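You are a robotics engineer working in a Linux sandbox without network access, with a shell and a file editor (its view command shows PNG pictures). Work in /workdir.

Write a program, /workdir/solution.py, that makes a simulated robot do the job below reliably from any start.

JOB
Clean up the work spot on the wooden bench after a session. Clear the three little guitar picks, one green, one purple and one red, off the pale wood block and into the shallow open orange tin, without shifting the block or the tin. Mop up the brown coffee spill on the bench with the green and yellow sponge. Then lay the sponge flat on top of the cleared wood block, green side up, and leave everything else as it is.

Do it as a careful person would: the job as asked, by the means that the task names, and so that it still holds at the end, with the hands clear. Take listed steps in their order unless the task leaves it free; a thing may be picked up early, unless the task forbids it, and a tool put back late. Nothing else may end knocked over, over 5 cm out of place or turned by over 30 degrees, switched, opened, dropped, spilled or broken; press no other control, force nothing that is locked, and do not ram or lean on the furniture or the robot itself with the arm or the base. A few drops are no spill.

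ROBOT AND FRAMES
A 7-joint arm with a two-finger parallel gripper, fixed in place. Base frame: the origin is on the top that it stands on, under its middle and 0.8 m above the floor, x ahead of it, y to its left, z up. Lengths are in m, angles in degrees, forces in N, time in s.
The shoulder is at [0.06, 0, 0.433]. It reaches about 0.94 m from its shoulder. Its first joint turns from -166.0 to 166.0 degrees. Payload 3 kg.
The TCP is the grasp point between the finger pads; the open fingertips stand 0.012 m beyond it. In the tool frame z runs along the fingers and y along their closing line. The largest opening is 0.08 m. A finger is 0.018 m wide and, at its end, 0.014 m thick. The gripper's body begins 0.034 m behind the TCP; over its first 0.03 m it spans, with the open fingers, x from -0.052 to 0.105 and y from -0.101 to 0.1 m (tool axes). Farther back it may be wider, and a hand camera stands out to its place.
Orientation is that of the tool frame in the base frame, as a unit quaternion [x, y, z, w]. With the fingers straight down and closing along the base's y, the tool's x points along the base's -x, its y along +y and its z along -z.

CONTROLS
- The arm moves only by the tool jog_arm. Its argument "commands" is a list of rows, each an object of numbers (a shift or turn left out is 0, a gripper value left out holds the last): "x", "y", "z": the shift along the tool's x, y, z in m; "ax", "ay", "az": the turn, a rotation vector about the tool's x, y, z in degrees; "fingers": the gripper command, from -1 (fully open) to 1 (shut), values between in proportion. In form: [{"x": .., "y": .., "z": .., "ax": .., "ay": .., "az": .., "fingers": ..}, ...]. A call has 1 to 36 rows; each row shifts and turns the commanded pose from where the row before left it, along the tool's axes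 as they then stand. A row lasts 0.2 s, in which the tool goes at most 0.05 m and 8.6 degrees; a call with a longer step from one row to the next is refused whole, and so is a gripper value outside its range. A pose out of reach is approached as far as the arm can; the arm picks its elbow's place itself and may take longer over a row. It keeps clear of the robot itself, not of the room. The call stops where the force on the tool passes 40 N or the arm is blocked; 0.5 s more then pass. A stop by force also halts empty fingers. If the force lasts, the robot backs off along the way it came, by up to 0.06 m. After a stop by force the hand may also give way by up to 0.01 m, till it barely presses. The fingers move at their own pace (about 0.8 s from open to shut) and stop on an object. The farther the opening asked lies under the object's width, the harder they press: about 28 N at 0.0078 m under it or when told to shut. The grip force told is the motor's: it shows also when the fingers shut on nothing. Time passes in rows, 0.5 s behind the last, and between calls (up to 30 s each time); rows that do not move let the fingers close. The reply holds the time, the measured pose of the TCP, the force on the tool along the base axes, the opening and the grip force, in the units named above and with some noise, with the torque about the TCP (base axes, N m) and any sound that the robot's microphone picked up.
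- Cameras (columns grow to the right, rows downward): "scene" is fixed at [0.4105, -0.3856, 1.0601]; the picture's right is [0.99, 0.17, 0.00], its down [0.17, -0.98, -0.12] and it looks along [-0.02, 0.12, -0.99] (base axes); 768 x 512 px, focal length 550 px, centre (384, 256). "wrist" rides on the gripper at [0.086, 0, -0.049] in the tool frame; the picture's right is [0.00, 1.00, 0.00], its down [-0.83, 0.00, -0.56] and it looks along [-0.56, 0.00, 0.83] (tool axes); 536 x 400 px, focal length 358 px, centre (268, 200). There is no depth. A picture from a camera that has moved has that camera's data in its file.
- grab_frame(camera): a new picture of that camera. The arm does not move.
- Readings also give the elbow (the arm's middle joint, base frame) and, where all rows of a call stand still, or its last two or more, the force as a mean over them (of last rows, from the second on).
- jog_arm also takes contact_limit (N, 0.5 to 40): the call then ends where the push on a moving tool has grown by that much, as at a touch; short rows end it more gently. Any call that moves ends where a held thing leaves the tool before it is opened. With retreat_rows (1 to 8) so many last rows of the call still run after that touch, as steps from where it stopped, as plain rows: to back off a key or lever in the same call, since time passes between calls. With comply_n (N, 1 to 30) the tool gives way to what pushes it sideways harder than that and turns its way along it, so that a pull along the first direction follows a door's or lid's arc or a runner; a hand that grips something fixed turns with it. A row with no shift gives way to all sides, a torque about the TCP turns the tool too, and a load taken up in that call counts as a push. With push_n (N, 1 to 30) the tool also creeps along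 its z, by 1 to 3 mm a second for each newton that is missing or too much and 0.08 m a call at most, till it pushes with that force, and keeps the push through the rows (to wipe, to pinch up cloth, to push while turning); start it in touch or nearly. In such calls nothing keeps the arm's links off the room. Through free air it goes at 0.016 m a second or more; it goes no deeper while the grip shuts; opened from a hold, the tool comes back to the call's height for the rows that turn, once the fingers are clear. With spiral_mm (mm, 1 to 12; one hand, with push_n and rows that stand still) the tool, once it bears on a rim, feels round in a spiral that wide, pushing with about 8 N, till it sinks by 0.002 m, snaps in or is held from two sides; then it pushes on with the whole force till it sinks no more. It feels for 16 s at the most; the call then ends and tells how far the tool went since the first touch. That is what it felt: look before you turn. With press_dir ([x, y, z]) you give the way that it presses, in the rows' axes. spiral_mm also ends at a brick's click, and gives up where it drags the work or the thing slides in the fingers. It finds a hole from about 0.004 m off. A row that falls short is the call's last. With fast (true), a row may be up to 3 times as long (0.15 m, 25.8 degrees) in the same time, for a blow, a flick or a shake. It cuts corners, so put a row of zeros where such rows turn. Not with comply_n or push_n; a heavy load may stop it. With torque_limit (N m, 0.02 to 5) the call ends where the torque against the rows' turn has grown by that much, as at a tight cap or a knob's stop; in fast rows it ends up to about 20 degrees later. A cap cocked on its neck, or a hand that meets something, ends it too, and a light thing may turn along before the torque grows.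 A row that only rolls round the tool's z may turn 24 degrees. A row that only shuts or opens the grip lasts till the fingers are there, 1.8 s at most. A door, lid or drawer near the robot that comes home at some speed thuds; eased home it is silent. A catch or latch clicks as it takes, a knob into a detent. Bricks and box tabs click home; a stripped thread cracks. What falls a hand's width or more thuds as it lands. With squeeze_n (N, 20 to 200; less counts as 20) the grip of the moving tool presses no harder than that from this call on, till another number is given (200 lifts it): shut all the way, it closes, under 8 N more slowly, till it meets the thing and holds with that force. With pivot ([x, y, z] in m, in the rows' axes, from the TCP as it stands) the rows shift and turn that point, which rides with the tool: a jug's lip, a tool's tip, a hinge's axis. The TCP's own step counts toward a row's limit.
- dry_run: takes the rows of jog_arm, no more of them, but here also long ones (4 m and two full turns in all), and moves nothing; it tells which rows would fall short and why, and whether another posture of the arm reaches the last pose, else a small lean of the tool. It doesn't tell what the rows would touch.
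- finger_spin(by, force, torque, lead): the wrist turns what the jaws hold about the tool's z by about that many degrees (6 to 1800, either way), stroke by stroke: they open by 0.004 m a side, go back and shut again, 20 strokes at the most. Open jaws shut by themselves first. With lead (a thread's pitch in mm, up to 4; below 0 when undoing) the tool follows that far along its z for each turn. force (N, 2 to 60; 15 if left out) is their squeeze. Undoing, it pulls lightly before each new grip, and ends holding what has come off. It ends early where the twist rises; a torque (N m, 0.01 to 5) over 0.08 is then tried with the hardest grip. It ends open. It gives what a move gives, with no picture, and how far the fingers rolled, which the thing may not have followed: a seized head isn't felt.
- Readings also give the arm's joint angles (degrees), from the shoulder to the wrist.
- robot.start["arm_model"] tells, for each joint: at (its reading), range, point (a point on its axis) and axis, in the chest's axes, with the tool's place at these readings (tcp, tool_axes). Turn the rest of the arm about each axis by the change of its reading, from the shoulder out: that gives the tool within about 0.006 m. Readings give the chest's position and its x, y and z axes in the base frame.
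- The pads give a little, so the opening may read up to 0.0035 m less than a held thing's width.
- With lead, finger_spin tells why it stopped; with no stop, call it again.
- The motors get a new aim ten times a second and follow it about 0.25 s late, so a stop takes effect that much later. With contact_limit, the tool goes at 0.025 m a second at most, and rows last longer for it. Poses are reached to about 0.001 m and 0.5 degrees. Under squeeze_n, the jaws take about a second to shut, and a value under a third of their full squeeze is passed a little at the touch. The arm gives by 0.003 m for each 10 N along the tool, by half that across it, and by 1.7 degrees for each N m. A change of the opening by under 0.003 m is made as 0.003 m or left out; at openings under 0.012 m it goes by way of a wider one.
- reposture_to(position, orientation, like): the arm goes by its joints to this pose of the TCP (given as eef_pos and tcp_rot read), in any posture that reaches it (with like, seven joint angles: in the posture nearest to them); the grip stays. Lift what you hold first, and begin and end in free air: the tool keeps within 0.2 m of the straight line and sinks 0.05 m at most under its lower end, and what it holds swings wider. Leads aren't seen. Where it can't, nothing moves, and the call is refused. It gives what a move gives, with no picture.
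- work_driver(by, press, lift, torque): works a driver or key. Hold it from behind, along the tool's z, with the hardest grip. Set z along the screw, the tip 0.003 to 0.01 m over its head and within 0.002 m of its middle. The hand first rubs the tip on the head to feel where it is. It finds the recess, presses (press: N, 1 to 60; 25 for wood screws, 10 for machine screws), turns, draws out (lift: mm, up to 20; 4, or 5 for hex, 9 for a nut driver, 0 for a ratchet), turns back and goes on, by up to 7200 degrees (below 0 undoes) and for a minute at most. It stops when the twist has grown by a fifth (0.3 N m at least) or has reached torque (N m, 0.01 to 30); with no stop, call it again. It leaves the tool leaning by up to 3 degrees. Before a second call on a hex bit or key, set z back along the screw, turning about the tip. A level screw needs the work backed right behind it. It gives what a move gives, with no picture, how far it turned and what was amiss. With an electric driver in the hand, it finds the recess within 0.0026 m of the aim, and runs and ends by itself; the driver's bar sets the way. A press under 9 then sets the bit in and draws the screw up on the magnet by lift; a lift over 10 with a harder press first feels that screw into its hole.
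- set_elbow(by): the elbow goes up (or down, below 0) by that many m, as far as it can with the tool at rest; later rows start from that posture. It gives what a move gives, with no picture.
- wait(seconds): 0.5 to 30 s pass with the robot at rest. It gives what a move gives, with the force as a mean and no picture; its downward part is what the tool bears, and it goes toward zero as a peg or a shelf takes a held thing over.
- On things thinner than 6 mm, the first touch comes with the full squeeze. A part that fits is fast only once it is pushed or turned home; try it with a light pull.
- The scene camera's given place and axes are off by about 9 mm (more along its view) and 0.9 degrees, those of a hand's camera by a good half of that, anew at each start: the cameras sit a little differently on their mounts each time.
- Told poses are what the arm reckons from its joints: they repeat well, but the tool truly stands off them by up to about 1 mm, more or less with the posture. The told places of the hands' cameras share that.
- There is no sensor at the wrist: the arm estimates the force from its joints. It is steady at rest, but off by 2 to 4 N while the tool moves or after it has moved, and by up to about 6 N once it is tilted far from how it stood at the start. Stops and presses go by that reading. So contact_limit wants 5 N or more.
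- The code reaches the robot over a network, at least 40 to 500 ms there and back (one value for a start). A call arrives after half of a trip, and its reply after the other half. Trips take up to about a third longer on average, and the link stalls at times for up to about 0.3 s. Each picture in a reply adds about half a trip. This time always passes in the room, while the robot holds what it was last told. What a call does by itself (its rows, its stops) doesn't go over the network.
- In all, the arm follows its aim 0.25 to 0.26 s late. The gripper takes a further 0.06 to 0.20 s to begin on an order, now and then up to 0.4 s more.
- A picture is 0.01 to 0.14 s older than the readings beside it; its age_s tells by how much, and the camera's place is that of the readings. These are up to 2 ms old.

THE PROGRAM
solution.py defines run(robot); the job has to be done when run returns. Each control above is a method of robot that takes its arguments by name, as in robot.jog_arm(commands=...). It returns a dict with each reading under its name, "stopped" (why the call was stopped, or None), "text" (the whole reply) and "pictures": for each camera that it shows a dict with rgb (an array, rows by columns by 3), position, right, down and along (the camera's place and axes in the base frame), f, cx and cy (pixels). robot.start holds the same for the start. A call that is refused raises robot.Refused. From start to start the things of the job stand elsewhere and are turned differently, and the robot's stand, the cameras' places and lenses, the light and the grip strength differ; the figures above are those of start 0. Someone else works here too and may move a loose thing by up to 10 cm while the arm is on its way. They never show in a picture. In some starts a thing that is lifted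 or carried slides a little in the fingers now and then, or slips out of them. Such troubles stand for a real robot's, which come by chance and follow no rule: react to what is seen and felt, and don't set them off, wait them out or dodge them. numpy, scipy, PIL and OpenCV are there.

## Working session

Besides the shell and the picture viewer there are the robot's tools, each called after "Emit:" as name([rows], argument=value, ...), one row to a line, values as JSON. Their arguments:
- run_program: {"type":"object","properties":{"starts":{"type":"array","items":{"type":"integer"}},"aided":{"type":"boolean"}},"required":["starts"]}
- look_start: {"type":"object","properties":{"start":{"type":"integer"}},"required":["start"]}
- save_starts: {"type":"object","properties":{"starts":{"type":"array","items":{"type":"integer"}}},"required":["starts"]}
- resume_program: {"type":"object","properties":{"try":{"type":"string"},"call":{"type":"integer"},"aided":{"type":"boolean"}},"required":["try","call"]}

Start 0 reads:
time: 0.0
eef_pos: [0.2038, -0.5015, 0.2904]
tcp_rot: [0.0, 1.0, 0.0, 0.0]
force: [0.0, 0.0, 0.0]
ft_torque: [0.0, 0.0, 0.0]
opening: 0.0799
gripper_force: 0.1
joint angles: [-73.5, 7.3, -0.5, 132.2, 0.1, 40.5, -74.0]
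elbow: [0.0939, -0.1169, 0.7359]
chest position: [0.0001, -0.0001, 0.4328]
chest axes: [[1.0, 0.0004, 0.0], [-0.0004, 1.0, 0.0], [0.0, 0.0, 1.0]]
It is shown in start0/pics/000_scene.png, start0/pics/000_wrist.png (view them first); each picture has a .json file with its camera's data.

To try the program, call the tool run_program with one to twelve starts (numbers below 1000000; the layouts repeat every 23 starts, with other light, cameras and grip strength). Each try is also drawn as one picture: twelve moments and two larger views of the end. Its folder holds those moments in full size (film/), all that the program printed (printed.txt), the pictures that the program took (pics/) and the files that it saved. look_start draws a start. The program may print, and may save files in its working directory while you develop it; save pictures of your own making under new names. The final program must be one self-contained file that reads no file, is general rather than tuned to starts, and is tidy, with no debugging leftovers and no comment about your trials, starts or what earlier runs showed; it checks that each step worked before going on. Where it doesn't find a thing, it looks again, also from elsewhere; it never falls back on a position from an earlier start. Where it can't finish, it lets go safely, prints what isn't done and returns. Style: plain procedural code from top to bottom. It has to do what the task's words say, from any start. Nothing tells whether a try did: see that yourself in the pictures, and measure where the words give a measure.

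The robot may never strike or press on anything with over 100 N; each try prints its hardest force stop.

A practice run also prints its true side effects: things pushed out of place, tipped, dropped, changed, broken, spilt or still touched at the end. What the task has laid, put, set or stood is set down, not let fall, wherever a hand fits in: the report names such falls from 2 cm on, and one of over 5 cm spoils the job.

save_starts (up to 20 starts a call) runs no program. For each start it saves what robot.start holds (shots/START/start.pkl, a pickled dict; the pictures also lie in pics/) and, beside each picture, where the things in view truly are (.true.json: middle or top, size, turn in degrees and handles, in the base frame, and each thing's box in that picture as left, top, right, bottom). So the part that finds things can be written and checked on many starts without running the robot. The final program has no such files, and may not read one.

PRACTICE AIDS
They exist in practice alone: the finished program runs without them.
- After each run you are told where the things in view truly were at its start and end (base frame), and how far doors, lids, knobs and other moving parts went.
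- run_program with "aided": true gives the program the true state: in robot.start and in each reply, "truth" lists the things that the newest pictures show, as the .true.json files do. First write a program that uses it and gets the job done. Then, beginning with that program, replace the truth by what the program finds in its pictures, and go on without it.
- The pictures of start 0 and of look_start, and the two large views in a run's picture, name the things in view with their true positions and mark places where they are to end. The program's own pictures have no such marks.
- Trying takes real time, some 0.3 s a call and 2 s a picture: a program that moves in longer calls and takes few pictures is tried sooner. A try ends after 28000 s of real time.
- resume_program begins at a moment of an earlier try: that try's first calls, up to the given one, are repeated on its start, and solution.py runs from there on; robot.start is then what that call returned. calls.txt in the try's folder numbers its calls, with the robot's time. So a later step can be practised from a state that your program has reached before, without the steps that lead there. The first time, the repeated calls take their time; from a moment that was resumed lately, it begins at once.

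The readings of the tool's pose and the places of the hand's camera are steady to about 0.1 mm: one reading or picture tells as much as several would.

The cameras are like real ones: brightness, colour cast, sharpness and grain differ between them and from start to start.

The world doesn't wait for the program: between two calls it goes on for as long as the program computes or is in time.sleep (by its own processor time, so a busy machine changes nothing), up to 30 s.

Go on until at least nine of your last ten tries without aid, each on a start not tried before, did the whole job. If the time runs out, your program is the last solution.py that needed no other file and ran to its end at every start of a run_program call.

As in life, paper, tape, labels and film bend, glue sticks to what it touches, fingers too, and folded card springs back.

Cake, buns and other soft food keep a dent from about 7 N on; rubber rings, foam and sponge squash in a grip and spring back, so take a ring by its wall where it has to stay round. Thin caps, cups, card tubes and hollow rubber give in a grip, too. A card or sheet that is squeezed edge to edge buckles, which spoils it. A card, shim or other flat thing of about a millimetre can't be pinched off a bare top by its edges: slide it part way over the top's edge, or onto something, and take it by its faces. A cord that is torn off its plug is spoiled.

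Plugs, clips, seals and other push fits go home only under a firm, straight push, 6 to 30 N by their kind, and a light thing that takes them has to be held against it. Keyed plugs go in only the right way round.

```bash
cd /workdir; ls -laR . | head -50; cat start0/pics/*.json; nproc; python3 -c "import cv2, scipy, numpy; print(cv2.__version__, scipy.__version__, numpy.__version__)"; pip list 2>/dev/null
```

```text
.:
total 16
drwxr-xr-x  4 agent agent 4096 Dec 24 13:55 .
drwxr-xr-x 22 root  root  4096 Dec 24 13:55 ..
drwxr-xr-x  2 agent agent 4096 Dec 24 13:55 pics
drwxr-xr-x  3 agent agent 4096 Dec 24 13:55 start0

./pics:
total 8
drwxr-xr-x 2 agent agent 4096 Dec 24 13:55 .
drwxr-xr-x 4 agent agent 4096 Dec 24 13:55 ..

./start0:
total 12
drwxr-xr-x 3 agent agent 4096 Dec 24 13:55 .
drwxr-xr-x 4 agent agent 4096 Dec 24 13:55 ..
drwxr-xr-x 2 agent agent 4096 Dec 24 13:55 pics

./start0/pics:
total 756
drwxr-xr-x 2 agent agent   4096 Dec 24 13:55 .
drwxr-xr-x 3 agent agent   4096 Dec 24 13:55 ..
-rw-r--r-- 1 agent agent    196 Jan  1  1970 000_scene.json
-rw-r--r-- 1 agent agent 480374 Jan  1  1970 000_scene.png
-rw-r--r-- 1 agent agent    197 Jan  1  1970 000_wrist.json
-rw-r--r-- 1 agent agent 274137 Jan  1  1970 000_wrist.png
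{"position": [0.4105, -0.3856, 1.0601], "right": [0.9853, 0.1707, 0.0], "down": [0.1695, -0.9785, -0.1175], "along": [-0.02, 0.1157, -0.9931], "f": 549.8, "cx": 384.0, "cy": 256.0, "age_s": 0.019}{"position": [0.1177, -0.5017, 0.3399], "right": [-0.0015, 1.0, -0.0003], "down": [0.8262, 0.0013, 0.5634], "along": [0.5634, 0.0005, -0.8262], "f": 358.1, "cx": 268.0, "cy": 200.0, "age_s": 0.044}2
4.12.0 1.16.1 2.3.5
```

View /workdir/start0/pics/000_scene.png

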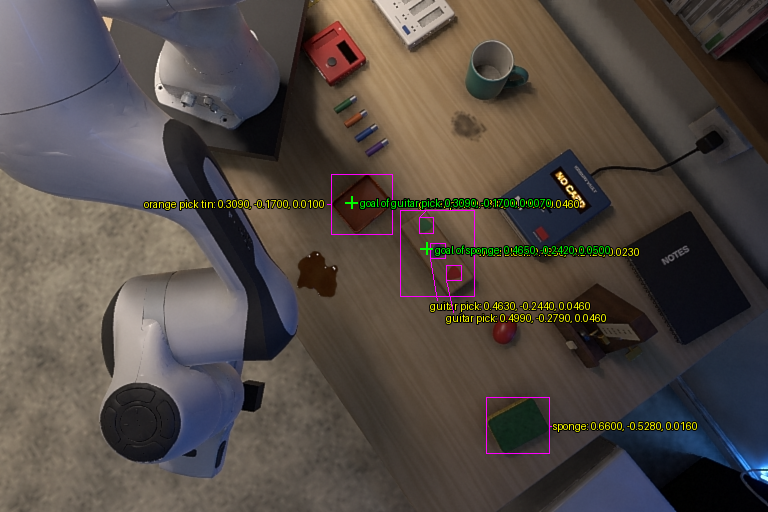

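View /workdir/start0/pics/000_wrist.png

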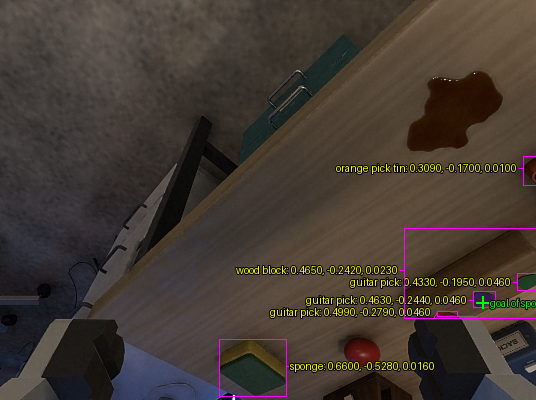

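Emit:
save_starts(starts=[0,1,2,3,4,5,6,7,8,9,10,11,12,13,14,15,16,17,18,19])

```text
shots/0: start.pkl, pics/000_scene.true.json, pics/000_wrist.true.json
shots/1: start.pkl, pics/000_scene.true.json, pics/000_wrist.true.json
shots/2: start.pkl, pics/000_scene.true.json, pics/000_wrist.true.json
shots/3: start.pkl, pics/000_scene.true.json, pics/000_wrist.true.json
shots/4: start.pkl, pics/000_scene.true.json, pics/000_wrist.true.json
shots/5: start.pkl, pics/000_scene.true.json, pics/000_wrist.true.json
shots/6: start.pkl, pics/000_scene.true.json, pics/000_wrist.true.json
shots/7: start.pkl, pics/000_scene.true.json, pics/000_wrist.true.json
shots/8: start.pkl, pics/000_scene.true.json, pics/000_wrist.true.json
shots/9: start.pkl, pics/000_scene.true.json, pics/000_wrist.true.json
shots/10: start.pkl, pics/000_scene.true.json, pics/000_wrist.true.json
shots/11: start.pkl, pics/000_scene.true.json, pics/000_wrist.true.json
shots/12: start.pkl, pics/000_scene.true.json, pics/000_wrist.true.json
shots/13: start.pkl, pics/000_scene.true.json, pics/000_wrist.true.json
shots/14: start.pkl, pics/000_scene.true.json, pics/000_wrist.true.json
shots/15: start.pkl, pics/000_scene.true.json, pics/000_wrist.true.json
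shots/16: start.pkl, pics/000_scene.true.json, pics/000_wrist.true.json
shots/17: start.pkl, pics/000_scene.true.json, pics/000_wrist.true.json
shots/18: start.pkl, pics/000_scene.true.json, pics/000_wrist.true.json
shots/19: start.pkl, pics/000_scene.true.json, pics/000_wrist.true.json
```

```bash
cd /workdir; ls -R shots | head -30; cat shots/0/pics/*.true.json; python3 -c "
import pickle
d=pickle.load(open('shots/0/start.pkl','rb'))
for k,v in d.items():
    if k!='pictures': print(k, v)
    else:
        for c,p in v.items(): print(c,{a:(b if a!='rgb' else b.shape) for a,b in p.items()})
"
```

```text
shots:
0
1
10
11
12
13
14
15
16
17
18
19
2
3
4
5
6
7
8
9

shots/0:
pics
start.pkl

shots/0/pics:
000_scene.json
000_scene.png
000_scene.true.json
{"time_s": 0.0, "things": [{"name": "guitar pick", "centre": [0.433, -0.195, 0.046], "size": [0.026, 0.03, 0.002], "yaw": -140.0, "tilt": 0, "foot_top_z": [0.045, 0.047], "box": [419, 217, 433, 233]}, {"name": "orange pick tin", "centre": [0.309, -0.17, 0.01], "size": [0.078, 0.095, 0.02], "yaw": 140.0, "tilt": 0, "foot_top_z": [0.0, 0.02], "box": [331, 174, 392, 234]}, {"name": "guitar pick", "centre": [0.463, -0.244, 0.046], "size": [0.026, 0.03, 0.002], "yaw": -45.0, "tilt": 0, "foot_top_z": [0.045, 0.047], "box": [430, 243, 445, 258]}, {"name": "guitar pick", "centre": [0.499, -0.279, 0.046], "size": [0.026, 0.03, 0.002], "yaw": -45.0, "tilt": 0, "foot_top_z": [0.045, 0.047], "box": [446, 265, 461, 280]}, {"name": "sponge", "centre": [0.66, -0.528, 0.016], "corners": [[0.678, -0.477, 0.003], [0.606, -0.531, 0.017], [0.642, -0.579, 0.003], [0.714, -0.525, 0.003]], "top_z": 0.032, "box": [486, 397, 549, 453]}, {"name": "wood block", "centre": [0.465, -0.242, 0.023], "size": [0.16, 0.06, 0.045], "yaw": -45.0, "tilt": 0, "foot_top_z":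 [0.0, 0.045], "box": [400, 210, 474, 296]}]}{"time_s": 0.0, "things": [{"name": "guitar pick", "centre": [0.433, -0.195, 0.046], "size": [0.026, 0.03, 0.002], "yaw": -140.0, "tilt": 0, "foot_top_z": [0.045, 0.047], "box": [517, 273, 536, 290]}, {"name": "orange pick tin", "centre": [0.309, -0.17, 0.01], "size": [0.078, 0.095, 0.02], "yaw": 140.0, "tilt": 0, "foot_top_z": [0.0, 0.02], "box": [523, 156, 536, 185]}, {"name": "guitar pick", "centre": [0.463, -0.244, 0.046], "size": [0.026, 0.03, 0.002], "yaw": -45.0, "tilt": 0, "foot_top_z": [0.045, 0.047], "box": [473, 291, 495, 307]}, {"name": "guitar pick", "centre": [0.499, -0.279, 0.046], "size": [0.026, 0.03, 0.002], "yaw": -45.0, "tilt": 0, "foot_top_z": [0.045, 0.047], "box": [437, 311, 457, 316]}, {"name": "sponge", "centre": [0.66, -0.528, 0.016], "corners": [[0.678, -0.477, 0.003], [0.606, -0.531, 0.017], [0.642, -0.579, 0.003], [0.714, -0.525, 0.003]], "top_z": 0.032, "box": [219, 339, 286, 396]}, {"name": "wood block", "centre": [0.465, -0.242, 0.023], "size": [0.16, 0.06, 0.045], "yaw": -45.0, "tilt": 0, "foot_top_z": [0.0, 0.045], "box": [404, 228, 536, 318]}]}stopped None
text time: 0.0
eef_pos: [0.2038, -0.5015, 0.2904]
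tcp_rot: [0.0, 1.0, 0.0, 0.0]
force: [0.0, 0.0, 0.0]
ft_torque: [0.0, 0.0, 0.0]
opening: 0.0799
gripper_force: 0.1
joint angles: [-73.5, 7.3, -0.5, 132.2, 0.1, 40.5, -74.0]
elbow: [0.0939, -0.1169, 0.7359]
chest position: [0.0001, -0.0001, 0.4328]
chest axes: [[1.0, 0.0004, 0.0], [-0.0004, 1.0, 0.0], [0.0, 0.0, 1.0]]
time 0.0
eef_pos [0.2038, -0.5015, 0.2904]
tcp_rot [0.0, 1.0, 0.0, 0.0]
force [0.0, 0.0, 0.0]
ft_torque [0.0, 0.0, 0.0]
opening 0.0799
gripper_force 0.1
joint angles [-73.5, 7.3, -0.5, 132.2, 0.1, 40.5, -74.0]
elbow [0.0939, -0.1169, 0.7359]
chest position [0.0001, -0.0001, 0.4328]
chest axes [[1.0, 0.0004, 0.0], [-0.0004, 1.0, 0.0], [0.0, 0.0, 1.0]]
scene {'position': array([ 0.4105, -0.3856,  1.0601]), 'right': array([0.9853, 0.1707, 0.    ]), 'down': array([ 0.1695, -0.9785, -0.1175]), 'along': array([-0.02  ,  0.1157, -0.9931]), 'f': 549.8, 'cx': 384.0, 'cy': 256.0, 'age_s': 0.019, 'rgb': (512, 768, 3)}
wrist {'position': array([ 0.1177, -0.5017,  0.3399]), 'right': array([-1.5e-03,  1.0e+00, -3.0e-04]), 'down': array([0.8262, 0.0013, 0.5634]), 'along': array([ 5.634e-01,  5.000e-04, -8.262e-01]), 'f': 358.1, 'cx': 268.0, 'cy': 200.0, 'age_s': 0.044, 'rgb': (400, 536, 3)}
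arm_model {'at': [-73.5, 7.27, -0.51, 132.24, 0.12, 40.47, -74.05], 'range': [[-164.0, 164.0], [-99.0, 99.0], [-164.0, 164.0], [6.0, 174.0], [-164.0, 164.0], [-33.0, 179.0], [-209.0, 119.0]], 'point': [[0.06, 0.0, 0.0], [0.06, 0.0, 0.0], [0.0714, -0.0383, 0.3135], [0.0939, -0.117, 0.3031], [0.1797, -0.4171, 0.0646], [0.1797, -0.4171, 0.0646], [0.2038, -0.5018, -0.0423]], 'axis': [[0.0, 0.0, 1.0], [0.9588, 0.284, 0.0], [0.0359, -0.1213, 0.992], [0.9613, 0.2756, -0.0011], [0.1782, -0.6245, -0.7605], [0.9617, 0.274, 0.0003], [0.0004, -0.0003, -1.0]], 'slides': [False, False, False, False, False, False, False], 'tcp': [0.2038, -0.5018, -0.1423], 'tool_axes': [[-1.0, 0.0008, -0.0004], [0.0008, 1.0, -0.0003], [0.0004, -0.0003, -1.0]]}
```

Emit:
save_starts(starts=[20,21,22,23,24,25,26,27,28,29,30,31,32,33,34,35,36,37,38,39])

```text
shots/20: start.pkl, pics/000_scene.true.json, pics/000_wrist.true.json
shots/21: start.pkl, pics/000_scene.true.json, pics/000_wrist.true.json
shots/22: start.pkl, pics/000_scene.true.json, pics/000_wrist.true.json
shots/23: start.pkl, pics/000_scene.true.json, pics/000_wrist.true.json
shots/24: start.pkl, pics/000_scene.true.json, pics/000_wrist.true.json
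shots/25: start.pkl, pics/000_scene.true.json, pics/000_wrist.true.json
shots/26: start.pkl, pics/000_scene.true.json, pics/000_wrist.true.json
shots/27: start.pkl, pics/000_scene.true.json, pics/000_wrist.true.json
shots/28: start.pkl, pics/000_scene.true.json, pics/000_wrist.true.json
shots/29: start.pkl, pics/000_scene.true.json, pics/000_wrist.true.json
shots/30: start.pkl, pics/000_scene.true.json, pics/000_wrist.true.json
shots/31: start.pkl, pics/000_scene.true.json, pics/000_wrist.true.json
shots/32: start.pkl, pics/000_scene.true.json, pics/000_wrist.true.json
shots/33: start.pkl, pics/000_scene.true.json, pics/000_wrist.true.json
shots/34: start.pkl, pics/000_scene.true.json, pics/000_wrist.true.json
shots/35: start.pkl, pics/000_scene.true.json, pics/000_wrist.true.json
shots/36: start.pkl, pics/000_scene.true.json, pics/000_wrist.true.json
shots/37: start.pkl, pics/000_scene.true.json, pics/000_wrist.true.json
shots/38: start.pkl, pics/000_scene.true.json, pics/000_wrist.true.json
shots/39: start.pkl, pics/000_scene.true.json, pics/000_wrist.true.json
```

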